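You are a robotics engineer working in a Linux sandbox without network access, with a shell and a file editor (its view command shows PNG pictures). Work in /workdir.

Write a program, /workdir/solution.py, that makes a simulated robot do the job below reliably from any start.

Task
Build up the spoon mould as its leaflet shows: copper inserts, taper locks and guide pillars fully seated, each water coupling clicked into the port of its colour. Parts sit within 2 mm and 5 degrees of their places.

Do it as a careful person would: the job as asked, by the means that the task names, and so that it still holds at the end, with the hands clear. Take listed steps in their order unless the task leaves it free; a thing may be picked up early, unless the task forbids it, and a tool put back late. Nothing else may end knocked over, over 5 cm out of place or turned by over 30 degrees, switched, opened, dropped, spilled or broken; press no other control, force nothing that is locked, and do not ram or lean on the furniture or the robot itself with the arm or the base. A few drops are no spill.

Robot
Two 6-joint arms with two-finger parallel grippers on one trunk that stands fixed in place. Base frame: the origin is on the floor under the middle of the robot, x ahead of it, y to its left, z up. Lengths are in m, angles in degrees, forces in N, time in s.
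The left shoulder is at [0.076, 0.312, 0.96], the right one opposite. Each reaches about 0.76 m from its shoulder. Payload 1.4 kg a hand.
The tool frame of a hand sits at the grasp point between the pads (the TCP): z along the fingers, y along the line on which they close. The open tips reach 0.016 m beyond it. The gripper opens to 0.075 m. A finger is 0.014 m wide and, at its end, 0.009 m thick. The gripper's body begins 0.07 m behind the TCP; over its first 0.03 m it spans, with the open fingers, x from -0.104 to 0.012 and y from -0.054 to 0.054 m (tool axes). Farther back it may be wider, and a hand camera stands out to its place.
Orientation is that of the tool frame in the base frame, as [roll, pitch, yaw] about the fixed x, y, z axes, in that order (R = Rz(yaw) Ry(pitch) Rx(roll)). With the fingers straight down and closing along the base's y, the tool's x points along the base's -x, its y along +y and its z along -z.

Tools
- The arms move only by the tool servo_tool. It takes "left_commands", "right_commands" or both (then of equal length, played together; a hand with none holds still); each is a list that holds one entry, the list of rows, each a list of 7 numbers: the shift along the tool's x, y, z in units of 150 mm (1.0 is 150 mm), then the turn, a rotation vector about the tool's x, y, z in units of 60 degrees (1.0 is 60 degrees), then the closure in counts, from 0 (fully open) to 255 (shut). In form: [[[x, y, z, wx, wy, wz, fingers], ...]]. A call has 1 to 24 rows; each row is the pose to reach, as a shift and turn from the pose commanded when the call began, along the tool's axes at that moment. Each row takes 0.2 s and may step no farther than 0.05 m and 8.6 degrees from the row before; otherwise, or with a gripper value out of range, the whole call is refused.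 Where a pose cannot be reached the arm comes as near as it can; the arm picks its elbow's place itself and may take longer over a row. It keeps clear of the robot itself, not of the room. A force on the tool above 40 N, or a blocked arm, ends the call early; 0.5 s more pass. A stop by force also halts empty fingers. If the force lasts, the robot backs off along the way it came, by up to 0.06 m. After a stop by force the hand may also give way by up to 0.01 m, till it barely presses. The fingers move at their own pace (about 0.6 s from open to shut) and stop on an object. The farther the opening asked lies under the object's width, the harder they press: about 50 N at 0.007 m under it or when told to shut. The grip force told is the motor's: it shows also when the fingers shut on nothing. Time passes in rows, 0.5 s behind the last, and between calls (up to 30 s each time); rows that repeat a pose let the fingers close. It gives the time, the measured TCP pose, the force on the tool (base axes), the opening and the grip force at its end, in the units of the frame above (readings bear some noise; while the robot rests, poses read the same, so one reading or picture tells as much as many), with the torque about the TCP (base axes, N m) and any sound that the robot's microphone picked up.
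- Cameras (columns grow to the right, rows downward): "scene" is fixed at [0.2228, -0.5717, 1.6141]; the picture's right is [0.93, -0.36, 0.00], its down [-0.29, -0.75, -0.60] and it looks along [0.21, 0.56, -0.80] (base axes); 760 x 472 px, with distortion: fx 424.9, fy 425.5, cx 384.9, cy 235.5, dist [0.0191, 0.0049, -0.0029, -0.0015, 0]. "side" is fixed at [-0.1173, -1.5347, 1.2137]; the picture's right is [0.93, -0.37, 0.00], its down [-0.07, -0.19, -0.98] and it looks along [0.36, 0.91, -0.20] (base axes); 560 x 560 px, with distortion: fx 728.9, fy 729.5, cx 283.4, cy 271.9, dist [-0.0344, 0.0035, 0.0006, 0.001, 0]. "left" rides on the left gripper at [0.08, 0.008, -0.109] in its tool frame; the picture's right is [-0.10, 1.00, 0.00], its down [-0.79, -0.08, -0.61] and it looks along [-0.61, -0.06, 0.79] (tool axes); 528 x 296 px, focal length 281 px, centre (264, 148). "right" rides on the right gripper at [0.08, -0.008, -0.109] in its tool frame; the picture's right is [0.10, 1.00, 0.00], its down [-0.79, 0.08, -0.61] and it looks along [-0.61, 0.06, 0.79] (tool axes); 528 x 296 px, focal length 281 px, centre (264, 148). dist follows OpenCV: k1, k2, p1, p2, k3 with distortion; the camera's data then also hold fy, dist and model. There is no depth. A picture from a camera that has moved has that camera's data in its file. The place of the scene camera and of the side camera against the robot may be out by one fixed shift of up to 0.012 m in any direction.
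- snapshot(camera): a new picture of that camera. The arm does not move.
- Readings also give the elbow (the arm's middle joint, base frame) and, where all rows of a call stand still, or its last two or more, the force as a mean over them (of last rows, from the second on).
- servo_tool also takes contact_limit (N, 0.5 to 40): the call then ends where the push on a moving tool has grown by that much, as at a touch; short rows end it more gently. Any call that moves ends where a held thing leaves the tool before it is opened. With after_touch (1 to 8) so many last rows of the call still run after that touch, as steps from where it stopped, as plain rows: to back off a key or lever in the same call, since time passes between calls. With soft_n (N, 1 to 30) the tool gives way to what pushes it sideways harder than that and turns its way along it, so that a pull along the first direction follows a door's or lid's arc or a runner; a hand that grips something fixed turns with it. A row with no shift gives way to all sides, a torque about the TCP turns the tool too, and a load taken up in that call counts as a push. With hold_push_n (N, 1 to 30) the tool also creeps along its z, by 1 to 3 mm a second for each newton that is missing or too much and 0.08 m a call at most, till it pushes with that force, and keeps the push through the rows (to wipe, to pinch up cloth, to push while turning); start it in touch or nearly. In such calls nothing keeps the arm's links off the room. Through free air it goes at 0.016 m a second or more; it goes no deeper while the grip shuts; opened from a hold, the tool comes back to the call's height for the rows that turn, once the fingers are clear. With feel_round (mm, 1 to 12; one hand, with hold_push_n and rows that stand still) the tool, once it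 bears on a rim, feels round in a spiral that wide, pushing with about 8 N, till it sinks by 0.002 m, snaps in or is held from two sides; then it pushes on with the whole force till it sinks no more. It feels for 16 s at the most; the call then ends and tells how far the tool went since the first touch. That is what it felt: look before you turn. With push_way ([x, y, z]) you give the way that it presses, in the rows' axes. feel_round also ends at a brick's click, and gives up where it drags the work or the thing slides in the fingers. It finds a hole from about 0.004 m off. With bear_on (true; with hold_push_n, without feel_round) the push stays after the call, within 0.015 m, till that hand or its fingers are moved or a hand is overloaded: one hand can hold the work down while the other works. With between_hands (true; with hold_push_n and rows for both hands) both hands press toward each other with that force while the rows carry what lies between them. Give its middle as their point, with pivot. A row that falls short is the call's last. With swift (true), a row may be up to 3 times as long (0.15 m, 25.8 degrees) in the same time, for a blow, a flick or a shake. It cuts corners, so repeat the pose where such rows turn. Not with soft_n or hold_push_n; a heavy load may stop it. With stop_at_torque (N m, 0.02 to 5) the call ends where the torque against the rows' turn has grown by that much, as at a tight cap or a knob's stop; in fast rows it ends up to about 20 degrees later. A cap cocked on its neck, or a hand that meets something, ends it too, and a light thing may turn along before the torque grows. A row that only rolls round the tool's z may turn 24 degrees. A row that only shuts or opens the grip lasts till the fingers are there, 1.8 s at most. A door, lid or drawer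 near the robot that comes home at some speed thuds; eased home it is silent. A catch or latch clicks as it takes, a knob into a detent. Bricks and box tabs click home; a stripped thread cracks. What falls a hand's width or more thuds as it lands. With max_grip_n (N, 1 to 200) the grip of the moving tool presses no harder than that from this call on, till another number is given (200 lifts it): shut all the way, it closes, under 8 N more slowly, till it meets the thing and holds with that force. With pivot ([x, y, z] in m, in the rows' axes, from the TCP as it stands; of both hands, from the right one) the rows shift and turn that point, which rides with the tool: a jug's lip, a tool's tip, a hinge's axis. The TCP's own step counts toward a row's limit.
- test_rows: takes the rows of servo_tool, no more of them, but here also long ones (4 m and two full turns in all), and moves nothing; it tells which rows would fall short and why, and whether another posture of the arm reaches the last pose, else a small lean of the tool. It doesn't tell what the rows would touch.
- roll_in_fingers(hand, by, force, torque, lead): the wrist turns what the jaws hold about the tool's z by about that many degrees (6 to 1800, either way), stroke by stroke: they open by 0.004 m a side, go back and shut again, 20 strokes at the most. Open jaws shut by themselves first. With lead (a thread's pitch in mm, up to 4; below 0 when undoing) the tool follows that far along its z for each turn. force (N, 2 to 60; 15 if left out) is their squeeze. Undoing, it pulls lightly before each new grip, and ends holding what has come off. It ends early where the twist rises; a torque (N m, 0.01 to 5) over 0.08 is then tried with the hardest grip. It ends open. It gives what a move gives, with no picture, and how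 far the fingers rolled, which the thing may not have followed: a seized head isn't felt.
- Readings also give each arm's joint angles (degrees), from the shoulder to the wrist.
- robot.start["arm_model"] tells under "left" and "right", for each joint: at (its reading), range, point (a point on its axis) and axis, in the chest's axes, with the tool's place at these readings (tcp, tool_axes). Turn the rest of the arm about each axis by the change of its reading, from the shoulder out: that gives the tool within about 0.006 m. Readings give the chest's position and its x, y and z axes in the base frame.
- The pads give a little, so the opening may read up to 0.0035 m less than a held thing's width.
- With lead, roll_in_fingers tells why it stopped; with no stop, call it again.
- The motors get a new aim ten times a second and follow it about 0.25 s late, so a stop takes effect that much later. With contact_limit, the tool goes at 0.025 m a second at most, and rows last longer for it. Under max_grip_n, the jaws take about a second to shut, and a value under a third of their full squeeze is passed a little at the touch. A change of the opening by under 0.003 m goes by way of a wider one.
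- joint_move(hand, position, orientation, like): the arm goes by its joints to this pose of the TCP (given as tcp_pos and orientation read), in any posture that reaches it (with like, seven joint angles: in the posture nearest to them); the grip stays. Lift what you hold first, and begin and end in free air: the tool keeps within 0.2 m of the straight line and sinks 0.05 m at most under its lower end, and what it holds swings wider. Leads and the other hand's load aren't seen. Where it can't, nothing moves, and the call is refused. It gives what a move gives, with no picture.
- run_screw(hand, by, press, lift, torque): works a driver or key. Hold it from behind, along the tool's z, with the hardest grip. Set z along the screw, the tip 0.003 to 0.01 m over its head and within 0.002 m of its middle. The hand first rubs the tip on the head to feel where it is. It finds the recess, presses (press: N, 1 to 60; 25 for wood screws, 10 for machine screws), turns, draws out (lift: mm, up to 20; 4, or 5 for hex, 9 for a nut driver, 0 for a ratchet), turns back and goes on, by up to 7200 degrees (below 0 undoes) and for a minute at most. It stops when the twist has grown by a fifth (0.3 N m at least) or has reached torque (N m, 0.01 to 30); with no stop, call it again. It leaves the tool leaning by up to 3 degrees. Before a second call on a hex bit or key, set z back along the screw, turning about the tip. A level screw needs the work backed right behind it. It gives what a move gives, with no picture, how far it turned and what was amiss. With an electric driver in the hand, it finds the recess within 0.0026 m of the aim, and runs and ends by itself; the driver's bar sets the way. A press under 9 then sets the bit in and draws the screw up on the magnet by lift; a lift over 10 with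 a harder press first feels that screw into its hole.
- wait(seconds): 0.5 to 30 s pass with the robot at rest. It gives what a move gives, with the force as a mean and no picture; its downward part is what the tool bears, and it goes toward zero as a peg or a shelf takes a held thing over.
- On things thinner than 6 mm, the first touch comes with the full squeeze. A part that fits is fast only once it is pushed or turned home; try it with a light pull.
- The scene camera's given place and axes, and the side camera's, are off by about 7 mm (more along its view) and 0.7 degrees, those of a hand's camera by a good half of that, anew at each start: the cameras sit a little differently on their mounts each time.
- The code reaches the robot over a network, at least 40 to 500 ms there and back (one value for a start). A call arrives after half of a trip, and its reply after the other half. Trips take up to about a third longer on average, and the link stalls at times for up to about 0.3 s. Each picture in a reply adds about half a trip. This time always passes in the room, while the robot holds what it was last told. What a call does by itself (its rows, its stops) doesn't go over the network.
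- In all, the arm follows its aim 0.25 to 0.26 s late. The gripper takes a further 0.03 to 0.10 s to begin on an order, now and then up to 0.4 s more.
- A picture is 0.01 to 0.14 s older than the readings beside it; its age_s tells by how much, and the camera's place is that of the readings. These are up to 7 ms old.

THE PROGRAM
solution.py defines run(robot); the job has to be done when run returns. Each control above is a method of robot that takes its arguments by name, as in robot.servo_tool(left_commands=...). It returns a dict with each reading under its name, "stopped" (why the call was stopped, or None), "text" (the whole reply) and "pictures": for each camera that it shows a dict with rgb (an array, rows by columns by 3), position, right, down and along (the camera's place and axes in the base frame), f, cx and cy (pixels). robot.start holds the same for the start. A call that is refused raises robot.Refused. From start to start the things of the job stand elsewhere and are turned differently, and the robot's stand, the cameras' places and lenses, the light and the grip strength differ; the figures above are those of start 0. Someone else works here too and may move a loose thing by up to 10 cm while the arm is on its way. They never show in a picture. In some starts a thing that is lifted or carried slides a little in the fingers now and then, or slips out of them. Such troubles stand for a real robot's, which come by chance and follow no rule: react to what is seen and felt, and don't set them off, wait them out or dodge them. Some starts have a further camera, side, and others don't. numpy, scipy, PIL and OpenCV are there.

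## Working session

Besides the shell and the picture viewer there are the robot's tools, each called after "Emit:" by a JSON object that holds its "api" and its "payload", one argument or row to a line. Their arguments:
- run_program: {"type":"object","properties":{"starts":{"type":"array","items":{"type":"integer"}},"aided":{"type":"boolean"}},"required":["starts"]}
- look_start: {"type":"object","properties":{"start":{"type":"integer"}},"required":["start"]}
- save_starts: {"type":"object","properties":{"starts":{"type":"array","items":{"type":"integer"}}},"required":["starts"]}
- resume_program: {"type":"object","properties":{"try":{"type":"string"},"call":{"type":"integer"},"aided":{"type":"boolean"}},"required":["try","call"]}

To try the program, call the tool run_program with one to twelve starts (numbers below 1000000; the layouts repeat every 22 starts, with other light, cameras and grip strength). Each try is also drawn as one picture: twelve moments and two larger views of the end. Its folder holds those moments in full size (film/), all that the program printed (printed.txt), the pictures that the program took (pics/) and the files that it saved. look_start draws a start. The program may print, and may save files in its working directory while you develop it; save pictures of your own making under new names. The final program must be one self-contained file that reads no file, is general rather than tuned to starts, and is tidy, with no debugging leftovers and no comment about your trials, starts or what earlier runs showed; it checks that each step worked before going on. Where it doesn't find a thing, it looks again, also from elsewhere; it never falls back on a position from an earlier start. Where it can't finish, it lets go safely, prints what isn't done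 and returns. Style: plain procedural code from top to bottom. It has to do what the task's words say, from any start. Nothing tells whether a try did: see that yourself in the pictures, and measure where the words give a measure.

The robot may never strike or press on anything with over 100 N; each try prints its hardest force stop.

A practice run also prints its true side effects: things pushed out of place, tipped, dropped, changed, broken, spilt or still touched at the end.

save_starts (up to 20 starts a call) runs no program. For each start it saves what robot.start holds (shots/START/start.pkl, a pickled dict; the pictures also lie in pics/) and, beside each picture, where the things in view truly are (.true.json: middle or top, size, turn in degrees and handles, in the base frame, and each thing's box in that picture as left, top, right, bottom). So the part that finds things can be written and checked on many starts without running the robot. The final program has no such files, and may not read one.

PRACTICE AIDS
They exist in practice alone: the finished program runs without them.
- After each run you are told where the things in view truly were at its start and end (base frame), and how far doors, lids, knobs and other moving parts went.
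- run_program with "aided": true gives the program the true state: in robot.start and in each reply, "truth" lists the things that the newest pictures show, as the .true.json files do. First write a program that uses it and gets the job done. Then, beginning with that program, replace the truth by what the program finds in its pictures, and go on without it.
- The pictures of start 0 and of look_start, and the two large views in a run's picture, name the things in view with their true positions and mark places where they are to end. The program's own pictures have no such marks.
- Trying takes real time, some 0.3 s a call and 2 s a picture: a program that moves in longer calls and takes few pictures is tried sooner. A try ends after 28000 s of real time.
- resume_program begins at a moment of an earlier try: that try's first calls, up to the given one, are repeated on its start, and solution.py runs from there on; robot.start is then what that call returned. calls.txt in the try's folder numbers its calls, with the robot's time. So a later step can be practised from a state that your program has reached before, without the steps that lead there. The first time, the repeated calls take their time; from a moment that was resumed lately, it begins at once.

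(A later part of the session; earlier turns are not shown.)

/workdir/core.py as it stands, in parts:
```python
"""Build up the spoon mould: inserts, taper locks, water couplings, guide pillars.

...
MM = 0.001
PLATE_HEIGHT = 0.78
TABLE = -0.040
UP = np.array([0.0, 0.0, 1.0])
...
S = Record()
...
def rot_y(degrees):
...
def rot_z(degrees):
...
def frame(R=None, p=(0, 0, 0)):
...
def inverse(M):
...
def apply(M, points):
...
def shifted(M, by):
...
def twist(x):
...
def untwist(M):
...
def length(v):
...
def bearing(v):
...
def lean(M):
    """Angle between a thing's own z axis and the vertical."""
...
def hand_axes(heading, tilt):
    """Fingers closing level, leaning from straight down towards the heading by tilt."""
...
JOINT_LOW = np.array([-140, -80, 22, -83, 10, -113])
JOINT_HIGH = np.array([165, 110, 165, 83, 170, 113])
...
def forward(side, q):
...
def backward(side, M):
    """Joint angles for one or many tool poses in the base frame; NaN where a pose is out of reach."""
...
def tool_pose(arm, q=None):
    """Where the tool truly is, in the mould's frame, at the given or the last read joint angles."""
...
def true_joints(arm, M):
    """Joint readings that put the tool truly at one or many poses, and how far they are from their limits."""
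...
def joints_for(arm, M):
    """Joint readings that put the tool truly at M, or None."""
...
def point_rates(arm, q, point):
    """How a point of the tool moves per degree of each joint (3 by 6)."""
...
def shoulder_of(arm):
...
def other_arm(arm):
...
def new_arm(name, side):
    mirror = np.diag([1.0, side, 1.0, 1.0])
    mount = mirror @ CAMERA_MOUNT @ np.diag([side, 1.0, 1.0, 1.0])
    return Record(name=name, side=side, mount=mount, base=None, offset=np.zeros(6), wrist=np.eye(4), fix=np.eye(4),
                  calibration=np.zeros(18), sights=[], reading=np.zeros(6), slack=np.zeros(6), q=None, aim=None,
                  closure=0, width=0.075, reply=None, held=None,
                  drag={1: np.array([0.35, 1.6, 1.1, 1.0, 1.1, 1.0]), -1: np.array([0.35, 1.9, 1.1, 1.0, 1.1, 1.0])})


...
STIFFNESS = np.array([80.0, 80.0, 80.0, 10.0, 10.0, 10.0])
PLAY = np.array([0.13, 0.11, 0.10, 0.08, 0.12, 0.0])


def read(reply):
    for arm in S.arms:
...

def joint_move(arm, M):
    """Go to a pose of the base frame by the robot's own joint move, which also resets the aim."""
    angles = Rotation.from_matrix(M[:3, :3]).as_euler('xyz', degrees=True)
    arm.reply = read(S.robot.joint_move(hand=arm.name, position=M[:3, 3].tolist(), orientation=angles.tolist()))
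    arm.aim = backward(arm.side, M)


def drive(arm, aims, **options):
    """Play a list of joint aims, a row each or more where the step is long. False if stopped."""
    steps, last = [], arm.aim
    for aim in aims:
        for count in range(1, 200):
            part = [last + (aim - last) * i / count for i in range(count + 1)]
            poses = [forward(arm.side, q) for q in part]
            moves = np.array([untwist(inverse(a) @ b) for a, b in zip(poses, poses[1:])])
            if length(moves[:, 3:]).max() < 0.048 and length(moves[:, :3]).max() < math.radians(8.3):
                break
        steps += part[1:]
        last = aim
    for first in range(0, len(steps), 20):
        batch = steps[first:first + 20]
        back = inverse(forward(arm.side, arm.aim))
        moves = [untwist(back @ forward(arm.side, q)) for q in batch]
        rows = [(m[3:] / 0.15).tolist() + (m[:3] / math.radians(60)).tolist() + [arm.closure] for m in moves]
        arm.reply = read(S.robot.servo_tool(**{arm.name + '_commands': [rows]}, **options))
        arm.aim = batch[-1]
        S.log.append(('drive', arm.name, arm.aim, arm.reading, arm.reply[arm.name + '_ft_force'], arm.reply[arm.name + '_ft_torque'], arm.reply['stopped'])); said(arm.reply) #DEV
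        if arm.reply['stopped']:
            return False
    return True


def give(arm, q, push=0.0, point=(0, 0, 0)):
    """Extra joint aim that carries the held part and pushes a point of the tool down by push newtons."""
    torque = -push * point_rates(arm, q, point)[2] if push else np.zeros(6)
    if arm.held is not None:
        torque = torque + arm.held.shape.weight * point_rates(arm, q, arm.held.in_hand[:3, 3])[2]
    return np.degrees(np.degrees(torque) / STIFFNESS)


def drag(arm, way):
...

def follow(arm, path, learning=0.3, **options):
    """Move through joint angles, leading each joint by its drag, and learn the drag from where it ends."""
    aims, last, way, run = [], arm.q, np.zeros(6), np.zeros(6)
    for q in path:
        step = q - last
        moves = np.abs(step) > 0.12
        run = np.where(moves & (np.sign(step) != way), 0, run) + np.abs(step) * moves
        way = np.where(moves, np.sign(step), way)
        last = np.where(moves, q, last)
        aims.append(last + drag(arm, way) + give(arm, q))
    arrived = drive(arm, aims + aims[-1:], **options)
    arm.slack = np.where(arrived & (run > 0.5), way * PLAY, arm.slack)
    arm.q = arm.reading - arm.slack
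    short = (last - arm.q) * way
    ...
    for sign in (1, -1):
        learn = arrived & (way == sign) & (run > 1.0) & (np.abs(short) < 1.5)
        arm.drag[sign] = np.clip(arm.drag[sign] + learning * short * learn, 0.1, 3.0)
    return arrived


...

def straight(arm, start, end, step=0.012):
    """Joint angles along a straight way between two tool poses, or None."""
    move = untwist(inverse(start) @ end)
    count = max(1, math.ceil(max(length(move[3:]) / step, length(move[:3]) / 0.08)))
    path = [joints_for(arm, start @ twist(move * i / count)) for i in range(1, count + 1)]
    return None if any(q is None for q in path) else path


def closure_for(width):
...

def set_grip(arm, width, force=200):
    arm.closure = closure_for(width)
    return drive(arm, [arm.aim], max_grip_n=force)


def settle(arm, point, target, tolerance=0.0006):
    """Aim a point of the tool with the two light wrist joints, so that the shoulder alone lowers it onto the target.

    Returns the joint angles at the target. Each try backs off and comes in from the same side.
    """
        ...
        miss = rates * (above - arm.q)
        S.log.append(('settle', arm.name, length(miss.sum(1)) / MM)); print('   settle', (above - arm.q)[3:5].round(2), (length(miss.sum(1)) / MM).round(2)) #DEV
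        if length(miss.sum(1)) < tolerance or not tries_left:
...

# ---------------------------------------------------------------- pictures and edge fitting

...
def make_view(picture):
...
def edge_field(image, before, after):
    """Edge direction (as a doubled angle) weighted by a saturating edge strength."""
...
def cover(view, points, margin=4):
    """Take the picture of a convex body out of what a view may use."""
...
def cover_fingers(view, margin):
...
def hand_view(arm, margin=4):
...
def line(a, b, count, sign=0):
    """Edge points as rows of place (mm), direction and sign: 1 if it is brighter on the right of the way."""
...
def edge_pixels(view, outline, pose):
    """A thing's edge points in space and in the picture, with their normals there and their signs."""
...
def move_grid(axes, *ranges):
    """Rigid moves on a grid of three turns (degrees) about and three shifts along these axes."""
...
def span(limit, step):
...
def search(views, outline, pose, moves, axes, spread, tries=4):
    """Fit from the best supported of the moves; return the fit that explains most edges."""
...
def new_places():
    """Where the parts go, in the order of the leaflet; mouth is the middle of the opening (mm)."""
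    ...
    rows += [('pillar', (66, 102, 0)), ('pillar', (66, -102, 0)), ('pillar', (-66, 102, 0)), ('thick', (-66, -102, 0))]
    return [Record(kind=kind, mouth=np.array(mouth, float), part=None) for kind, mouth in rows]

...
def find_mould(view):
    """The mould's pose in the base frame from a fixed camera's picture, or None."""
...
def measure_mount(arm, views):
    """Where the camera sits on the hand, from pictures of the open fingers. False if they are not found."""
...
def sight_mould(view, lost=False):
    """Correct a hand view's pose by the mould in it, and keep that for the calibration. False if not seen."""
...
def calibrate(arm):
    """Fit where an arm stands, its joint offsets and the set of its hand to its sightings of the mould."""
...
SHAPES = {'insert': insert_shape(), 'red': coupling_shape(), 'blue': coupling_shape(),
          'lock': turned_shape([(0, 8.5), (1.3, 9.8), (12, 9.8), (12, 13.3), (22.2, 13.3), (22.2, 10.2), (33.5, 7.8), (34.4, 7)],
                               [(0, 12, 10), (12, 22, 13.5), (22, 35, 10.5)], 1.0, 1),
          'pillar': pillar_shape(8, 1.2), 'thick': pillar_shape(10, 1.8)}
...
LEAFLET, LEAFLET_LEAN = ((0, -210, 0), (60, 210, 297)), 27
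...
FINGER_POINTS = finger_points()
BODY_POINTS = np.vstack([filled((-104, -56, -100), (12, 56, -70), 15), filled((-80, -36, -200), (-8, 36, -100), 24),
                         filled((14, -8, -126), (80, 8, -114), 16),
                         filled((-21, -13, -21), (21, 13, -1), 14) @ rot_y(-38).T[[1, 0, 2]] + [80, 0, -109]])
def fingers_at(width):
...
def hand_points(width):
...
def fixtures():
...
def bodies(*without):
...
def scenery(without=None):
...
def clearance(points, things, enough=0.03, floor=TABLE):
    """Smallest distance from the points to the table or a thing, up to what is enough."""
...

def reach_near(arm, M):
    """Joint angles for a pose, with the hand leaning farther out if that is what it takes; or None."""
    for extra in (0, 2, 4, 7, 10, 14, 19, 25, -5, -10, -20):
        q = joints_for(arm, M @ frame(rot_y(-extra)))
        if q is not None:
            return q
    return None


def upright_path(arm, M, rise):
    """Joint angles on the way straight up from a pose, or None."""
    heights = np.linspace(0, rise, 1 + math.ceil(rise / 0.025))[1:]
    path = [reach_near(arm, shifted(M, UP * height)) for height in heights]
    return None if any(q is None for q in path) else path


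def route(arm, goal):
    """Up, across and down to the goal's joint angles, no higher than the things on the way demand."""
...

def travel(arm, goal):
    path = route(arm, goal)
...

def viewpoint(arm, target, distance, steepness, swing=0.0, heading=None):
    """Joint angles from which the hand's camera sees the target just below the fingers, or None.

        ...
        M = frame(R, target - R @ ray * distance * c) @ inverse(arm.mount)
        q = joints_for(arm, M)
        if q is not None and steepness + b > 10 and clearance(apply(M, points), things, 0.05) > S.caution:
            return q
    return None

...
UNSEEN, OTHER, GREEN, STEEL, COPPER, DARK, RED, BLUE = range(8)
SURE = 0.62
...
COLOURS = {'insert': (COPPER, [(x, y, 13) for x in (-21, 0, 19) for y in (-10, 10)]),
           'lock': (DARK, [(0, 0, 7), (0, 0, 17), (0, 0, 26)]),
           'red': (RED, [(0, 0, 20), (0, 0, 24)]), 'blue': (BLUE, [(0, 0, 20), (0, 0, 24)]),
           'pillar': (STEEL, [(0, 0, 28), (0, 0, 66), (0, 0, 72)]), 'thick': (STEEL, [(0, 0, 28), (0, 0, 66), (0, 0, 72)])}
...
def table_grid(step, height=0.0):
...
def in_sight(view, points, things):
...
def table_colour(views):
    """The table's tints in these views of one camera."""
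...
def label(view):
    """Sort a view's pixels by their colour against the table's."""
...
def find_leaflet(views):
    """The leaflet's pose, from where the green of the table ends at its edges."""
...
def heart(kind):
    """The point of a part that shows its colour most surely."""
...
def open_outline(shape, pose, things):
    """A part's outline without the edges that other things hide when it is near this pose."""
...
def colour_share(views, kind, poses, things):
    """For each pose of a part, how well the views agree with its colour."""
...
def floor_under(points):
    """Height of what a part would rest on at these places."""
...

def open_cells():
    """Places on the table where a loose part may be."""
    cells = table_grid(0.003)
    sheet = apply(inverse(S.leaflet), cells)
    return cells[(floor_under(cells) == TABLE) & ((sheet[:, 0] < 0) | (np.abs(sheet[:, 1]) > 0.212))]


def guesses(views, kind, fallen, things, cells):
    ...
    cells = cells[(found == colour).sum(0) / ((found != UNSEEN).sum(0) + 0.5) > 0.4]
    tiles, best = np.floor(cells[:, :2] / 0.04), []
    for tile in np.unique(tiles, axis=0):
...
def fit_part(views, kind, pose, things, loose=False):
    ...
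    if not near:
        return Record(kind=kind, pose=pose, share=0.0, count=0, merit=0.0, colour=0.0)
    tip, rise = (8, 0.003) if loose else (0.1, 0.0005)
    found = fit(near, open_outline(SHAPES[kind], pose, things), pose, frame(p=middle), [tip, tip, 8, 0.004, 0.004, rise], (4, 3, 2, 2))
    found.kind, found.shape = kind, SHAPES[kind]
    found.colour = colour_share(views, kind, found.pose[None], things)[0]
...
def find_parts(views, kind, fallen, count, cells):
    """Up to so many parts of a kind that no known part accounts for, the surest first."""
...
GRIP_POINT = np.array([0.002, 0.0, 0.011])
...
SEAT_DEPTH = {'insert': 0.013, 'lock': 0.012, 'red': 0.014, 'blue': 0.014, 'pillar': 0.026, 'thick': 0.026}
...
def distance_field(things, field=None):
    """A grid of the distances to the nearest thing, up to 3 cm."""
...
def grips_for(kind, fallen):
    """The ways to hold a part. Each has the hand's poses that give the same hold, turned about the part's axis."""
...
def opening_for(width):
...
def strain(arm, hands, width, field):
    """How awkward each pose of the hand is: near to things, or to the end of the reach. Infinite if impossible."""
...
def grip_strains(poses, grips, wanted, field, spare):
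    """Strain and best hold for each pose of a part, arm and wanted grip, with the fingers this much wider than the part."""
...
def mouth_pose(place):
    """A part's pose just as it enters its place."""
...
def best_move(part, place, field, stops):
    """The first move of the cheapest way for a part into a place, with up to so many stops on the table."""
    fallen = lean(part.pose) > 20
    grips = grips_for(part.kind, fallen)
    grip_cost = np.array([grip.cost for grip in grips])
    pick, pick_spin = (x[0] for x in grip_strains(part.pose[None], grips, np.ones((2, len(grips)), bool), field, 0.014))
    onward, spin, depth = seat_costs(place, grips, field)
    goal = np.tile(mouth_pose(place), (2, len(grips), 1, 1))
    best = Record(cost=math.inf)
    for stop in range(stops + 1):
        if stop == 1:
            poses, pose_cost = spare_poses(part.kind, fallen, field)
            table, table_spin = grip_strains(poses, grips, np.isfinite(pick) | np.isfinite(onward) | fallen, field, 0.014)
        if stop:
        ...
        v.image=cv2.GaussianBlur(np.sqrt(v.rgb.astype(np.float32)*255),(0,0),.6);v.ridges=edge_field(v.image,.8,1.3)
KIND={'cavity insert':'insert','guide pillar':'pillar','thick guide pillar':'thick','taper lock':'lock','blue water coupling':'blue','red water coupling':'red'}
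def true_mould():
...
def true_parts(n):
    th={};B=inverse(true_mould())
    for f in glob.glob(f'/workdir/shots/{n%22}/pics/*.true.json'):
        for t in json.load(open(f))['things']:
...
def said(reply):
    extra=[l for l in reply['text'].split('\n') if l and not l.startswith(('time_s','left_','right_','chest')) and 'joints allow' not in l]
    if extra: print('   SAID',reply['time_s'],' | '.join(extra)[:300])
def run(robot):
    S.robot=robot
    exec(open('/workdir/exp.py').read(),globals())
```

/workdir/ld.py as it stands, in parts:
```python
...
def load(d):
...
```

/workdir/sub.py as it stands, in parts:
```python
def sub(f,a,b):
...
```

```bash
cd /workdir; rm src/8_work_old.txt; python - <<'E'
from sub import sub
import re
# ---- moving
sub('2_move.py','''def joint_move(arm, M):
    """Go to a pose of the base frame by the robot's own joint move, which also resets the aim."""
    angles = Rotation.from_matrix(M[:3, :3]).as_euler('xyz', degrees=True)
    arm.reply = read(S.robot.joint_move(hand=arm.name, position=M[:3, 3].tolist(), orientation=angles.tolist()))
    arm.aim = backward(arm.side, M)
''','''def joint_move(arm, q):
    """Go to joint angles by the robot's own joint move, which also puts the aim at a known place."""
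    M = forward(arm.side, q)
    angles = Rotation.from_matrix(M[:3, :3]).as_euler('xyz', degrees=True)
    read(S.robot.joint_move(hand=arm.name, position=M[:3, 3].tolist(), orientation=angles.tolist(),
                            like=np.insert(q, 2, 0).tolist()))
    arm.aim = q
''')
s=open('src/2_move.py').read();i=s.index('def drive');j=s.index('def give')
s=s[:i]+'''def drive(arm, aims, **options):
    """Play a list of joint aims, a row each or more where the step is long. Raises if stopped or if the part is lost."""
    steps, last = [], arm.aim
    for aim in aims:
        for count in range(1, 200):
            part = [last + (aim - last) * i / count for i in range(count + 1)]
            poses = [forward(arm.side, q) for q in part]
            moves = np.array([untwist(inverse(a) @ b) for a, b in zip(poses, poses[1:])])
            if length(moves[:, 3:]).max() < 0.048 and length(moves[:, :3]).max() < math.radians(8.3):
                break
        steps += part[1:]
        last = aim
    for first in range(0, len(steps), 24):
        batch = steps[first:first + 24]
        back = inverse(forward(arm.side, arm.aim))
        moves = [untwist(back @ forward(arm.side, q)) for q in batch]
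        rows = [(m[3:] / 0.15).tolist() + (m[:3] / math.radians(60)).tolist() + [arm.closure] for m in moves]
        reply = read(S.robot.servo_tool(**{arm.name + '_commands': [rows]}, **options))
        arm.aim = batch[-1]
        S.heard += ' '.join(line for line in reply['text'].splitlines() if line.startswith('heard'))
        S.log.append(('drive', arm.name, arm.aim, arm.reading, reply[arm.name + '_ft_force'], reply['time_s'], reply['stopped'])); said(reply) #DEV
        if reply['stopped']:
            arm.aim = None
            raise RuntimeError(f"the {arm.name} arm was stopped: {reply['stopped']}")
        if arm.held is not None and not holding(arm):
            raise RuntimeError(f'the part has left the {arm.name} hand')


def holding(arm):
    return arm.held is not None and arm.width > 0.55 * arm.held.width


'''+s[j:]
s=s.replace('''    arrived = drive(arm, aims + aims[-1:], **options)
    arm.slack = np.where(arrived & (run > 0.5), way * PLAY, arm.slack)''','''    drive(arm, aims + aims[-1:])
    arm.slack = np.where(run > 0.5, way * PLAY, arm.slack)''').replace("learn = arrived & (way","learn = (way").replace('''0.1, 3.0)
    return arrived
''','''0.1, 3.0)
''').replace("def follow(arm, path, learning=0.3, **options):","def follow(arm, path, learning=0.3):").replace("    return drive(arm, [arm.aim], max_grip_n=force)","    drive(arm, [arm.aim])").replace("def set_grip(arm, width, force=200):","def set_grip(arm, width):").replace("def drive(arm, aims, **options):","def drive(arm, aims):").replace("[rows]}, **options))","[rows]}))").replace("\n\n\n\ndef straight","\n\n\ndef straight")
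s=s.replace('''    """Joint angles along a straight way between two tool poses, or None."""''','''    """Joint angles along a straight way between two tool poses."""''').replace('''    path = [joints_for(arm, start @ twist(move * i / count)) for i in range(1, count + 1)]
    return None if any(q is None for q in path) else path
''','''    return [reach(arm, start @ twist(move * i / count)) for i in range(1, count + 1)]
''').replace('''def straight(''','''def reach_near(arm, M):
    """Joint angles for a pose, with the hand leaning a little otherwise if that is what it takes; or None."""
    for extra in (0, 1, 2, 4, 7, 10, 14, 19, 25, -5, -10, -20):
        q = joints_for(arm, M @ frame(rot_y(-extra)))
        if q is not None:
            return q
    return None


def reach(arm, M):
    q = reach_near(arm, M)
    if q is None:
        raise RuntimeError(f'a pose is out of the {arm.name} arm\\'s reach')
    return q


def straight(''')
s=s.replace("""; print('   settle', (above - arm.q)[3:5].round(2), (length(miss.sum(1)) / MM).round(2)) #DEV""","""; S.settles.append(round(float(length(miss.sum(1)) / MM), 1)) #DEV""")
s=s.replace("PLAY = np.array([0.13, 0.11, 0.10, 0.08, 0.12, 0.0])\n","PLAY = np.array([0.13, 0.11, 0.10, 0.08, 0.12, 0.0])\n# How far the hand yields to each newton without the readings showing it.\nSAG = 0.0005\n")
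open('src/2_move.py','w').write(s)
sub('1_core.py',"reply=None, ","table=None, ")
s=open('src/6_room.py').read();i=s.index('def reach_near');j=s.index('def upright_path');s=s[:i]+s[j:]
i=s.index('def travel');j=s.index('def viewpoint')
s=s[:i]+'''def travel(arm, M):
    """Take a hand to a pose, with the other arm out of the way unless it holds a part."""
    if other_arm(arm).held is None:
        park(other_arm(arm))
    arm.fix = frame(p=-UP * SAG * (arm.held.shape.weight if arm.held else 0))
    follow(arm, route(arm, reach(arm, M)))


def rest_joints(arm):
    return backward(arm.side, frame(hand_axes(0, 0), [0.25, 0.42 * arm.side, 1.0]))


def park(arm):
    if np.abs(arm.q - rest_joints(arm)).max() > 6:
        follow(arm, route(arm, rest_joints(arm)))


'''+s[j:]
s=s.replace('"""Joint angles from which the hand\'s camera sees','"""A pose of the hand from which its camera sees').replace('''        q = joints_for(arm, M)
        if q is not None and steepness + b > 10 and clearance(apply(M, points), things, 0.05) > S.caution:
            return q
''','''        if true_joints(arm, M)[1].min() > 5 and steepness + b > 10 and clearance(apply(M, points), things, 0.05) > S.caution:
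            return M
''')
open('src/6_room.py','w').write(s)
sub('7_find.py','''def open_cells():
    """Places on the table where a loose part may be."""
    cells = table_grid(0.003)
    sheet = apply(inverse(S.leaflet), cells)
    return cells[(floor_under(cells) == TABLE) & ((sheet[:, 0] < 0) | (np.abs(sheet[:, 1]) > 0.212))]
''','''def open_cells(step):
    """Places where a loose part may be."""
    cells = table_grid(step)
    sheet = apply(inverse(S.leaflet), cells)
    cells[:, 2] = floor_under(cells)
    return cells[(sheet[:, 0] < 0) | (np.abs(sheet[:, 1]) > 0.212)]
''')
sub('7_find.py',"""    tiles, best = np.floor(cells[:, :2] / 0.04), []""","""    tiles, best = np.floor(cells / [0.04, 0.04, 0.005]), []""")
sub('7_find.py',"share=0.0, count=0, merit=0.0, colour=0.0)","share=0.0, count=0, merit=0.0, colour=0.0, views=0)")
sub('7_find.py',"found.kind, found.shape = kind, SHAPES[kind]","found.kind, found.shape, found.views = kind, SHAPES[kind], len(near)")
# planner: from the hand
s=open('src/8_plan.py').read()
s=s.replace('''    grips = grips_for(part.kind, fallen)
    grip_cost = np.array([grip.cost for grip in grips])
    pick, pick_spin = (x[0] for x in grip_strains(part.pose[None], grips, np.ones((2, len(grips)), bool), field, 0.014))
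''','''    grips = grips_for(part.kind, fallen)
    if part.in_hand is not None:
        spins = [0] if part.kind == 'insert' else range(0, 360, 15)
        grips.append(Record(holds=[frame(rot_z(spin)) @ inverse(part.in_hand) for spin in spins], width=part.width, cost=0, note='held'))
    grip_cost = np.array([grip.cost for grip in grips])
    pick, pick_spin = (x[0] for x in grip_strains(part.pose[None], grips, np.full((2, len(grips)), part.in_hand is None), field, 0.014))
    pick[[arm.held is part for arm in S.arms], -1] = 0
''').replace("np.isfinite(pick) | np.isfinite(onward) | fallen","np.isfinite(pick) | np.isfinite(onward) | (stops > 1)")
s=s.replace("    fallen = lean(part.pose) > 20\n","    fallen = stops > 1\n").replace("(or None)","")
s+='''def choose_move(place):
    """The best next move towards filling a place, or None."""
    parts = [arm.held for arm in S.arms if arm.held]
    parts = parts or [part for part in S.parts if part.kind == place.kind and part.pose is not None and not part.seated]
    best = Record(cost=math.inf)
    for direct in (True, False):
        for part in parts if best.cost > 6 else []:
            move = best_move(part, place, distance_field(bodies(part), S.field), 0 if direct and not part.fallen else 1 + 2 * part.fallen)
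            move.cost += 3 * part.failures
            best = move if move.cost < best.cost else best
    return best if best.cost < math.inf else None


'''
open('src/8_plan.py','w').write(s)
E
cat > src/9_look.py <<'E'
# ---------------------------------------------------------------- looking round

# Views of the first look round: target x and y (mm), distance, steepness and swing.
SURVEY = {'left': [(-20, 30, 0.40, 55, 0), (-130, 170, 0.36, 72, -25), (-60, 260, 0.34, 65, 15), (90, 220, 0.32, 58, 5),
                   (-130, -60, 0.36, 62, 0), (70, 0, 0.33, 50, -10), (0, 60, 0.24, 30, 25), (-20, 100, 0.26, 38, -45)],
          'right': [(-20, -40, 0.40, 55, 0), (-130, -230, 0.36, 72, 25), (70, -260, 0.32, 58, -5), (-130, 0, 0.36, 62, 0),
                    (70, -80, 0.33, 50, 10), (0, -60, 0.24, 30, -25), (-20, -150, 0.26, 38, 45)]}


def locate_mould():
    """The mould's pose in the base frame, or None. The arms make way for the fixed cameras if they have to."""
    pictures = S.robot.start['pictures']
    for x, y, z, heading in ((0.25, 0.42, 1.0, 0), (0.10, 0.52, 1.05, 60), (0.22, 0.22, 1.08, 0), (0.36, 0.40, 1.08, -10), (0.25, 0.42, 1.0, 0)):
        for name in ('scene', 'side', 'left', 'right'):
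            pose = find_mould(make_view(pictures[name])) if name in pictures else None
            if pose is not None:
                return pose
        for arm in S.arms:
            joint_move(arm, backward(arm.side, frame(hand_axes(heading * arm.side, 5), [x, y * arm.side, z])))
        pictures = {name: S.robot.snapshot(camera=name)['pictures'][name] for name in pictures}
    return None


def survey():
    """Look at the mould and the table from all round, and calibrate each arm by the mould."""
    views = []
    for arm in S.arms:
        own, measured = [], False
        for x, y, *how in SURVEY[arm.name]:
            M = viewpoint(arm, np.array([x * MM, y * MM, TABLE / 2]), *how)
            if M is None:
                continue
            travel(arm, M)
            view = hand_view(arm, 0)
            own.append(view)
            measured = measured or measure_mount(arm, own)
            view.pose = tool_pose(arm) @ arm.mount
            cover_fingers(view, 4)
            view.placed = sight_mould(view, lost=len(arm.sights) < 2) or sight_mould(view, lost=True)
            calibrate(arm)
        arm.table = table_colour(own)
        for view in own:
            view.pose = view.pose if view.placed else tool_pose(arm, view.q) @ arm.mount
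            label(view)
        views += own
    return views


def cover_hand(view, arm):
    """Take another arm's hand out of a view."""
    M, finger = tool_pose(arm), FINGER_POINTS + [0, arm.width / MM / 2, 0]
    for body in (finger, finger * [1, -1, 1], BODY_POINTS[BODY_POINTS[:, 0] <= 12], BODY_POINTS[BODY_POINTS[:, 0] > 12]):
        if apply(inverse(view.pose) @ M, body * MM)[:, 2].min() > 0.02:
            cover(view, apply(M, body * MM), 2)


def placed_view(arm):
    """A hand view that is put right by the mould in it, if enough of that shows. So is the arm's pose."""
    view = hand_view(arm)
    cover_hand(view, other_arm(arm))
    free = view.free.copy()
    if arm.held is not None:
        arm.held.pose = tool_pose(arm) @ arm.held.in_hand
    for part in S.parts:
        if part.pose is not None and not part.seated and apply(inverse(view.pose) @ part.pose, part.shape.points)[:, 2].min() > 0.02:
            cover(view, apply(part.pose, part.shape.points), 3)
    view.placed = sight_mould(view)
    view.free = free
    if view.placed:
        arm.fix = view.pose @ inverse(tool_pose(arm) @ arm.mount) @ arm.fix
    label(view)
    return view


def look_at(target, distance, steepness, swings):
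    """Views of a spot from the nearer arm."""
    arm, views = min(S.arms, key=lambda one: length(shoulder_of(one) - target)), []
    for swing in swings:
        arm.closure = 0
        M = viewpoint(arm, target, distance, steepness, swing)
        if M is not None:
            travel(arm, M)
            views.append(placed_view(arm))
    return views


def lost_parts():
    return [part for part in S.parts if part.pose is None]


def take_stock(views, cells, inspected):
    """Give the lost parts their poses where the views leave no doubt. Returns a spot that needs a closer look, or None."""
    for fallen in (False, True):
        doubts = []
        for kind in ('insert', 'lock', 'red', 'blue', 'pillar'):
            lost = [part for part in lost_parts() if part.kind.replace('thick', 'pillar') == kind]
            for found in find_parts(views, kind, fallen, len(lost), cells) if lost else []:
                spot = apply(found.pose, UP * found.shape.height / 2)
                looked = any(length(spot - other) < 0.03 for other in inspected)
                part = next((part for part in lost if part.pose is None and part.kind == found.kind), None)
                note(f'   stock {found.kind} fallen={fallen} merit {found.merit:.2f} views {found.views} colour {found.colour:.2f} at', spot / MM, f'lean {lean(found.pose):.0f} looked={looked}', [round(f.merit, 2) for f in found.fits]) #DEV
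                if part is not None and (found.merit > 0.56 if looked else found.merit > SURE and found.views > 1 and not fallen):
                    part.pose, part.fallen = found.pose, lean(found.pose) > 20
                elif part is not None and not looked:
                    doubts.append((found.merit, spot, part))
        doubts = [doubt for doubt in doubts if doubt[2].pose is None and doubt[0] > (0.45 if fallen else 0.5)]
        if doubts:
            return max(doubts, key=lambda doubt: doubt[0])[1]
    return None


def search_table(views, around=None):
    """Look until no part is lost, beginning round the spot where one was last. False if some stay lost."""
    inspected, visited, spots = [], [], open_cells(0.04)
    cells = open_cells(0.003)
    for turn_number in range(10):
        near = cells[:, 2] == TABLE if around is None else length(cells[:, :2] - around[:2]) < 0.125 + 0.06 * turn_number
        doubt = take_stock(views, cells[near], inspected) if views else None
        if not lost_parts():
            return True
        if doubt is not None:
            inspected.append(doubt)
            views = views + look_at(doubt, 0.2, 50, (-30, 30))
            continue
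        seen = sum(in_sight(view, spots + UP * 0.012, scenery()) * 1.0 for view in views) + np.zeros(len(spots))
        seen += sum(3 * (length(spots - spot) < 0.08) for spot in visited) + (0 if around is None else length(spots - around) / 0.06)
        visited.append(spots[seen.argmin()])
        views = views + look_at(visited[-1], 0.34, 65, (-20, 20))
    return False


E
cat > src/9_work.py <<'E'
# ---------------------------------------------------------------- taking and seating a part

def see_held(arm, views):
    """Measure how the part sits in the fingers. False if it cannot be made out."""
    part, hand = arm.held, tool_pose(arm)
    axes, pose = hand @ frame(p=GRIP_POINT), hand @ part.in_hand
    for turns, shifts in ((span(6, 3), span(0.006, 0.002)), (span(36, 4), span(0.018, 0.002))):
        moves = move_grid(axes, 0, turns, 0, shifts, 0, shifts)
        found = search(views, part.shape.outline, pose, moves, axes, [1, 5, 1, 0.004, 0.001, 0.004], 3)
        note('   held', round(found.share, 2), found.count, untwist(inverse(axes) @ found.pose @ inverse(pose) @ axes) * np.repeat([57.3, 1000], 3)); mark(views, part, found.pose) #DEV
        if found.share > 0.6:
            part.pose, part.in_hand = found.pose, inverse(hand) @ found.pose
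            return True
    return False


def see_loose(part, views):
    """Correct a resting part's pose by new views of it. False if it is not there."""
    axes, things = frame(p=apply(part.pose, heart(part.kind))), scenery(part)
    turns = span(8, 4) if part.kind == 'insert' or part.fallen else 0
    moves = move_grid(axes, 0, 0, turns, span(0.012, 0.002), span(0.012, 0.002), 0)
    tip = 3 if part.fallen else 0.1
    found = search(views, open_outline(part.shape, part.pose, things), part.pose, moves, axes, [tip, tip, 3, 0.003, 0.003, 0.001], 3)
    colour = colour_share(views, part.kind, found.pose[None], things)[0]
    note('   loose', round(found.share, 2), found.count, round(colour, 2), (found.pose - part.pose)[:3, 3] / MM, [v.placed for v in views]); mark(views, part, found.pose) #DEV
    there = found.share > 0.55 and found.count > 15 and (colour > 0.2 or COLOURS[part.kind][0] == STEEL)
    part.pose = found.pose if there else part.pose
    return there


def see_in_place(part, place, views):
    """How far a part stands above its seat, or None if it is not seen in its place."""
    depth = SEAT_DEPTH[part.kind]
    seat = shifted(mouth_pose(place), -UP * depth)
    whole = open_outline(part.shape, seat, scenery(part))
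    moves = move_grid(seat, 0, 0, 0, 0, 0, np.arange(-0.001, depth + 0.003, 0.001))
    tip = 2 if part.kind == 'insert' else 1
    found = search(views, lambda eye: whole(eye)[whole(eye)[:, 2] > depth / MM + 1], seat, moves, seat, [tip, tip, 0.5, 0.0006, 0.0006, 0.003], 3)
    rise = (apply(found.pose, part.shape.points) - apply(seat, part.shape.points))[:, 2].mean()
    note('   in place', round(found.share, 2), found.count, 'rise', round(rise / MM, 1), 'lean', round(lean(found.pose), 1), (found.pose - seat)[:2, 3] / MM, [v.placed for v in views]); mark(views, part, found.pose) #DEV
    if found.share < 0.6 or found.count < 15 or length((found.pose - seat)[:2, 3]) > 0.003:
        return None
    part.pose, part.fallen = found.pose, False
    return rise


def standoff(arm, hand, part):
    """A pose of the open hand above and behind its grip, clear of the part and with the part in view."""
    rise = max(0.035, apply(part.pose, part.shape.points)[:, 2].max() - apply(hand, fingers_at(0))[:, 2].min() + 0.012)
    points, things = hand_points(0.075 * (1 - arm.closure / 255)), scenery(part)
    least = min(0.008, 0.8 * clearance(apply(hand, points), things, floor=-1))
    for share in (1.0, 0.5, 0.0):
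        way = UP * rise - hand[:3, 2] * [1, 1, 0] * 0.045 * share
        if min(clearance(apply(shifted(hand, way * step), points), things, floor=-1) for step in (0.25, 0.5, 0.75, 1)) > least:
            break
    return shifted(hand, way)


def close_in(arm, hand, tolerance):
    """Bring the open fingers round a part; back off and come again until they are where they should be."""
    before, bias = tool_pose(arm), np.zeros(6)
    for attempt in range(4):
        path = straight(arm, tool_pose(arm), hand)
        follow(arm, [q + bias for q in path], learning=0)
        miss = apply(tool_pose(arm), GRIP_POINT) - apply(hand, GRIP_POINT)
        miss = np.abs([miss @ np.cross(hand[:3, 1], UP), miss @ hand[:3, 1], miss[2]])
        note('   at grip', miss / MM) #DEV
        if (miss < np.array(tolerance) * (1 + 0.25 * attempt)).all():
            return
        bias += 0.8 * (path[-1] - arm.q)
        follow(arm, [q + bias for q in straight(arm, hand, shifted(hand, (before - hand)[:3, 3] * 0.7))], learning=0)
    raise RuntimeError('the fingers did not get to the part')


def take(move):
    """Grip a part. False if it is not where it was."""
    arm, part = move.arm, move.part
    arm.closure = closure_for(opening_for(move.width))
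    travel(arm, standoff(arm, part.pose @ move.hold, part))
    planned = part.pose
    if not see_loose(part, [placed_view(arm)]):
        part.pose = None
        return False
    if length((part.pose - planned)[:3, 3]) > 0.008:
        return False
    close_in(arm, part.pose @ move.hold, (0.004, 0.003, 0.0013) if part.kind == 'insert' else (0.0025, 0.003, 0.002))
    pads = frame(p=GRIP_POINT)
    error = untwist(inverse(pads) @ inverse(tool_pose(arm)) @ part.pose @ move.hold @ pads)
    set_grip(arm, 0)
    note('   shut', arm.width) #DEV
    if not 0.6 * move.width < arm.width < move.width + 0.007:
        raise RuntimeError('the fingers did not close on the part')
    part.in_hand = pads @ twist(error * [0, 1, 0, 1, 0, 1]) @ inverse(pads) @ inverse(move.hold)
    arm.held, part.width = part, arm.width
    return True


def rise(arm, height):
    follow(arm, straight(arm, tool_pose(arm), shifted(tool_pose(arm), UP * height), 0.02))


def hover(arm, hand, point, height):
    """Bring a point of the hand this far above where it is to go, last by the shoulder alone."""
    q = reach(arm, hand)
    lift = np.array([0, 1, 0, 0, 0, 0]) / point_rates(arm, q, point)[2, 1]
    high = tool_pose(arm, q + lift * (height + 0.03))
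    travel(arm, high)
    q = reach(arm, high)
    follow(arm, [q - lift * drop for drop in (0.012, 0.022, 0.03)])


def lower(arm, point, target):
    """Aim a point of the hand with the wrist, and let the shoulder lower it onto the target."""
    drop, start = settle(arm, point, target)[1] - arm.q[1], arm.q.copy()
    follow(arm, [start + [0, x, 0, 0, 0, 0] for x in (0.3 * drop, 0.6 * drop, drop, drop + 0.4, drop + 0.8)], learning=0)


def push(arm, hand, point, forces):
    """Go straight to a pose and push a point of the hand down with one force after another, stirring a little.

    Yields how far the point is still above where it should be.
    """
    path = straight(arm, tool_pose(arm), hand, 0.005)
    follow(arm, path, learning=0)
    base = arm.aim
    for force in forces:
        aim = base + give(arm, path[-1], force, point) - give(arm, path[-1])
        stir = [aim + [0, 0, 0, a, b, 0] for a, b in ((0, 2), (2, 0), (0, -2), (-2, 0), (0, 0), (0, 0))]
        drive(arm, [(arm.aim + aim) / 2] + stir)
        short = apply(tool_pose(arm), point) - apply(hand, point)
        note(f'   push {force}', short / MM, S.log[-1][4]) #DEV
        yield short[2] + 0.0004 * force


def relax(arm):
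    drive(arm, [(arm.aim + arm.q) / 2, arm.q])


def let_go(arm):
    """Open the fingers, draw back and return a view of the part."""
    part = arm.held
    relax(arm)
    arm.held, part.in_hand = None, None
    set_grip(arm, min(0.075, part.width + 0.011))
    follow(arm, straight(arm, tool_pose(arm), standoff(arm, tool_pose(arm), part)))
    return placed_view(arm)


def helper_view(arm, target):
    """A view of the held part from the side, by the other hand's camera."""
    helper, hand = other_arm(arm), tool_pose(arm)
    helper.closure = 0
    M = viewpoint(helper, target, 0.32, 30, heading=bearing(hand[:3, 2] - hand[:3, 0]) + arm.side * 75)
    if M is None:
        return []
    travel(helper, M)
    view = placed_view(helper)
    park(helper)
    return [view] if view.placed else []


def bring(move, helped):
    """Carry the part over its goal and see how it sits in the fingers. False if that calls for a new plan."""
    arm, part, planned = move.arm, move.part, move.part.in_hand
    hover(arm, move.goal @ inverse(planned), planned[:3, 3], 0.02 if part.kind == 'insert' else 0.015)
    views = [placed_view(arm)]
    note('   hover', (part.pose - move.goal)[:3, 3] / MM, views[0].placed, untwist(inverse(tool_pose(arm)) @ inverse(arm.fix) @ tool_pose(arm)) * np.repeat([57.3, 1000], 3)) #DEV
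    views += helper_view(arm, move.goal[:3, 3] + UP * 0.02) if helped else []
    if not see_held(arm, views):
        raise RuntimeError('the part is not seen in the fingers')
    change = untwist(inverse(planned) @ part.in_hand)
    return length(change[:2]) < math.radians(3.5) and length(change[3:]) < 0.006


def set_down(move):
    arm, part = move.arm, move.part
    for short in push(arm, shifted(move.goal, -UP * 0.001) @ inverse(part.in_hand), part.in_hand[:3, 3], (2, 4, 6)):
        if short < 0.002:
            break
    part.pose, part.fallen = move.goal, lean(move.goal) > 20
    if not see_loose(part, [let_go(arm)]):
        part.pose = None


def free_depth(move):
    """How deep the hand can take the part into its place before it meets something."""
    part, things = move.part, scenery(move.part)
    for depth in np.arange(SEAT_DEPTH[part.kind], move.depth, -0.001):
        hand = shifted(move.goal, -UP * depth) @ inverse(part.in_hand)
        if clearance(apply(hand, fingers_at(part.width + 0.011)), things) > 0.001 and clearance(apply(hand, BODY_POINTS * MM), things) > 0.005:
            return depth
    return move.depth


def seat(move):
    """Put the held part into its place and let go. False if it missed the opening and is still in the fingers."""
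    arm, part, place = move.arm, move.part, move.place
    foot, depth = part.in_hand[:3, 3], free_depth(move)
    aside = [(0, 0), (0, 0), (2, 0), (-2, 0), (0, 2), (0, -2)][place.misses % 6]
    S.settles = [] #DEV
    lower(arm, foot, (place.mouth + [*aside, 0]) * MM)
    note('   settle', S.settles, 'down', apply(tool_pose(arm), foot) / MM - place.mouth, 'lean', round(lean(tool_pose(arm) @ part.in_hand), 1), 'depth', round(depth / MM)) #DEV
    first = min(depth, 0.008)
    S.heard = ''
    entered = any(short < max(first - 0.0035, 0.0015) for short in push(arm, shifted(move.goal, -UP * first) @ inverse(part.in_hand), foot, (2, 5, 9)))
    if not entered:
        place.misses += 1
        rise(arm, 0.03)
        return False
    if depth > first + 0.001:
        coupling = part.kind in ('red', 'blue')
        forces = (8, 13, 19, 26) if coupling else (2, 6) if part.kind in ('insert', 'lock') else (8, 14, 20)
        for short in push(arm, shifted(move.goal, -UP * depth) @ inverse(part.in_hand), foot, forces):
            if 'snap' in S.heard if coupling else short < 0.0015:
                break
    part.pose = shifted(move.goal, -UP * depth)
    check_seat(arm, part, place, let_go(arm))
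    return True


def check_seat(arm, part, place, view):
    """See whether a part is home, and press it home if it is not."""
    for force in (10, 18, 28, 0):
        height = see_in_place(part, place, [view])
        if height is None:
            height = see_in_place(part, place, look_at(place.mouth * MM + UP * 0.01, 0.2, 35, (-25, 25)))
        if height is None:
            part.pose = None
            return
        if height < 0.0014 and (part.kind not in ('red', 'blue') or 'snap' in S.heard or force < 20):
            part.seated, place.part = True, part
            return
        if force:
            view = press(part, force) or view


def press(part, force):
    """Press on a part's top with the shut fingertips. Returns a view of it afterwards, or None if it is out of reach."""
    top, field = apply(part.pose, UP * part.shape.height), distance_field(bodies(part), S.field)
    tip = np.array([0.005, 0.0, 0.016])
    tilts, headings = (x.ravel() for x in np.meshgrid(range(0, 66, 5), range(0, 360, 15)))
    hands = np.array([frame(hand_axes(heading, tilt), top) @ frame(p=-tip) for tilt, heading in zip(tilts, headings)])
    costs = np.array([strain(arm, shifted(hands, -UP * 0.004), 0, field) + np.abs(tilts - 15) / 20 for arm in S.arms])
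    if costs.min() == math.inf:
        return None
    arm, hand = S.arms[costs.min(1).argmin()], hands[costs.min(0).argmin()]
    arm.closure = 255
    hover(arm, hand, tip, 0.015)
    placed_view(arm)
    lower(arm, tip, top)
    list(push(arm, shifted(hand, -UP * 0.004), tip, (force / 2, force)))
    relax(arm)
    rise(arm, 0.02)
    arm.closure = closure_for(0.05)
    follow(arm, straight(arm, tool_pose(arm), standoff(arm, hand, part)))
    return placed_view(arm)


def recover():
    """After a stop or a slip: bring the aims back to the arms, open empty hands and lift them clear."""
    for arm in S.arms:
        if arm.aim is None:
            read(S.robot.wait(seconds=1))
            joint_move(arm, np.clip(arm.reading, JOINT_LOW, JOINT_HIGH))
        if arm.held is not None and not holding(arm):
            S.last_spot = tool_pose(arm)[:3, 3]
            arm.held.pose, arm.held.in_hand, arm.held = None, None, None
        if arm.held is None and tool_pose(arm)[2, 3] < 0.1:
            set_grip(arm, min(0.075, arm.width + 0.012))
        if tool_pose(arm)[2, 3] < 0.1:
            rise(arm, 0.04)


def work_on(place):
    """One step towards filling a place. False if there is nothing left to try."""
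    if lost_parts() and not any(arm.held for arm in S.arms):
        search_table([], S.last_spot)
    move = choose_move(place)
    if move is None:
        return False
    arm, part = move.arm, move.part
    note('MOVE', part.kind, part.pose[:2, 3] / MM, '->', move.goal[:2, 3] / MM, arm.name, round(move.cost, 1), move.note) #DEV
    S.last_spot = part.pose[:3, 3]
    if arm.held is None and not take(move):
        return True
    S.last_spot = move.goal[:3, 3]
    if bring(move, move.place is not None and place.misses > 0):
        seat(move) if move.place else set_down(move)
    return True


def fill(place):
    for _ in range(14):
        try:
            recover() if S.trouble else None
            S.trouble = False
            if not work_on(place) or place.part is not None:
                return
        except (RuntimeError, S.robot.Refused) as trouble:
            print('Trying again:', trouble)
            S.trouble = True


def begin(robot):
    S.robot, S.places, S.arms = robot, new_places(), [new_arm('left', 1), new_arm('right', -1)]
    S.parts = [Record(kind=place.kind, shape=SHAPES[place.kind], pose=None, in_hand=None, width=0.0, fallen=False, seated=False, failures=0)
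               for place in S.places]
    S.heard, S.trouble, S.last_spot, S.caution = '', False, None, 0.045
    S.leaflet = frame(rot_y(LEAFLET_LEAN), (0.125, -0.04, TABLE))
    S.log, S.views, S.settles, S.clock = [], [], [], 0 #DEV
    read(robot.start)


def get_ready():
    mould = locate_mould()
    if mould is None:
        return False
    S.base = inverse(frame(rot_z(bearing(mould[:3, 0])), [*mould[:2, 3], PLATE_HEIGHT]))
    for arm in S.arms:
        calibrate(arm)
        joint_move(arm, rest_joints(arm))
    views = survey()
    S.leaflet = find_leaflet(views)
    S.field = distance_field(fixtures())
    note('leaflet', S.log[-1][1:], 'mould', mould[:3, 3], [len(a.sights) for a in S.arms]) #DEV
    search_table(views)
    S.caution = 0.03
    return True


def run(robot):
    begin(robot)
    if not get_ready():
        print('Not done: the mould was not found.')
        return
    for place in S.places:
        fill(place)
    for arm in S.arms:
        park(arm)
    empty = [place.kind for place in S.places if place.part is None]
    print('Not done: ' + ', '.join(empty) if empty else 'The mould is built up.')
E
python - <<'E'
from sub import sub
sub('4_mould.py',"part=None) for kind","part=None, misses=0) for kind")
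E
cat > src/9_zdev.py <<'E'


import pickle,glob,json,sys,time,os,traceback
np.set_printoptions(precision=1,suppress=True,linewidth=190,legacy='1.25')
T0=time.time()
def note(*a): print(*a) if a[0].startswith(' ') else print(*a,f'[t={S.clock:.0f} real={time.time()-T0:.0f} cpu={time.process_time():.0f}]')
def mark(views,part,pose):
    for v in views: v.marks=edge_pixels(v,part.shape.outline,pose)[1]
def dump(name='S.pkl'):
    vs=[Record(**{k:x for k,x in vars(v).items() if k not in('image','ridges','labels')}) for v in S.views]
    for p in S.parts: p.shape=None
    pickle.dump({**{k:x for k,x in vars(S).items() if k not in('robot','field')},'views':vs},open(name,'wb'))
    for p in S.parts: p.shape=SHAPES[p.kind]
def revive(v):
    v.image=cv2.GaussianBlur(np.sqrt(v.rgb.astype(np.float32)*255),(0,0),.6);v.ridges=edge_field(v.image,.8,1.3)
    if getattr(getattr(v,'arm',None),'table',None) is not None: label(v)
def restore(f,live=True):
    for k,x in pickle.load(open(f,'rb')).items(): setattr(S,k,x)
    for p in S.parts: p.shape=SHAPES[p.kind]
    for v in S.views if live else []: revive(v)
KIND={'cavity insert':'insert','guide pillar':'pillar','thick guide pillar':'thick','taper lock':'lock','blue water coupling':'blue','red water coupling':'red'}
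def true_mould():
    M=inverse(S.base)
    if abs(bearing(M[:3,0]))>20: return frame(rot_z(-45),[.443,-.159,.78])
    return frame(None,[round((M[0,3]-.025)/.05)*.05+.025,round(M[1,3]/.05)*.05,.78])
def true_parts(n):
    th={};B=inverse(true_mould())
    for f in glob.glob(f'/workdir/shots/{n%22}/pics/*.true.json'):
        for t in json.load(open(f))['things']:
            if t['name'] in KIND: th[tuple(t['centre'])]=t
    return [Record(kind=KIND[t['name']],shape=SHAPES[KIND[t['name']]],seated=False,in_hand=None,failures=0,fallen=bool(t['tilt']),tilt=t['tilt'],pose=B@frame(rot_z(t['yaw']),np.array(t['centre'])-[0,0,t['size'][2]/2])) for k,t in sorted(th.items())]
def said(reply):
    S.clock=reply['time_s']
    extra=[l for l in reply['text'].split('\n') if l and not l.startswith(('time_s','left_','right_','chest')) and 'joints allow' not in l]
    if extra: print('   SAID',reply['time_s'],' | '.join(extra)[:300])
_run=run;_fill=fill
def fill(place):
    if not S.places.index(place) if False else place is S.places[0]: dump('S0.pkl')
    _fill(place)
def run(robot):
    import contextlib
    with open('log.txt','w',buffering=1) as f,contextlib.redirect_stdout(f):
        try:
            if os.path.exists('/workdir/exp.py'): S.robot=robot;exec(open('/workdir/exp.py').read(),globals())
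            else: _run(robot)
        except Exception: traceback.print_exc(file=f)
        finally: note('END');dump()
    L=open('log.txt').read().split('\n');print('\n'.join([l[:150] for l in L if l.startswith('Trying')][:4]+[l[:200] for l in L[-3:]]))
E
rm src/9_test.py; mv exp.py old/exp16.py; ./mk.sh; python -m pyflakes core.py 2>/dev/null | head
```

```text
(no output)
```

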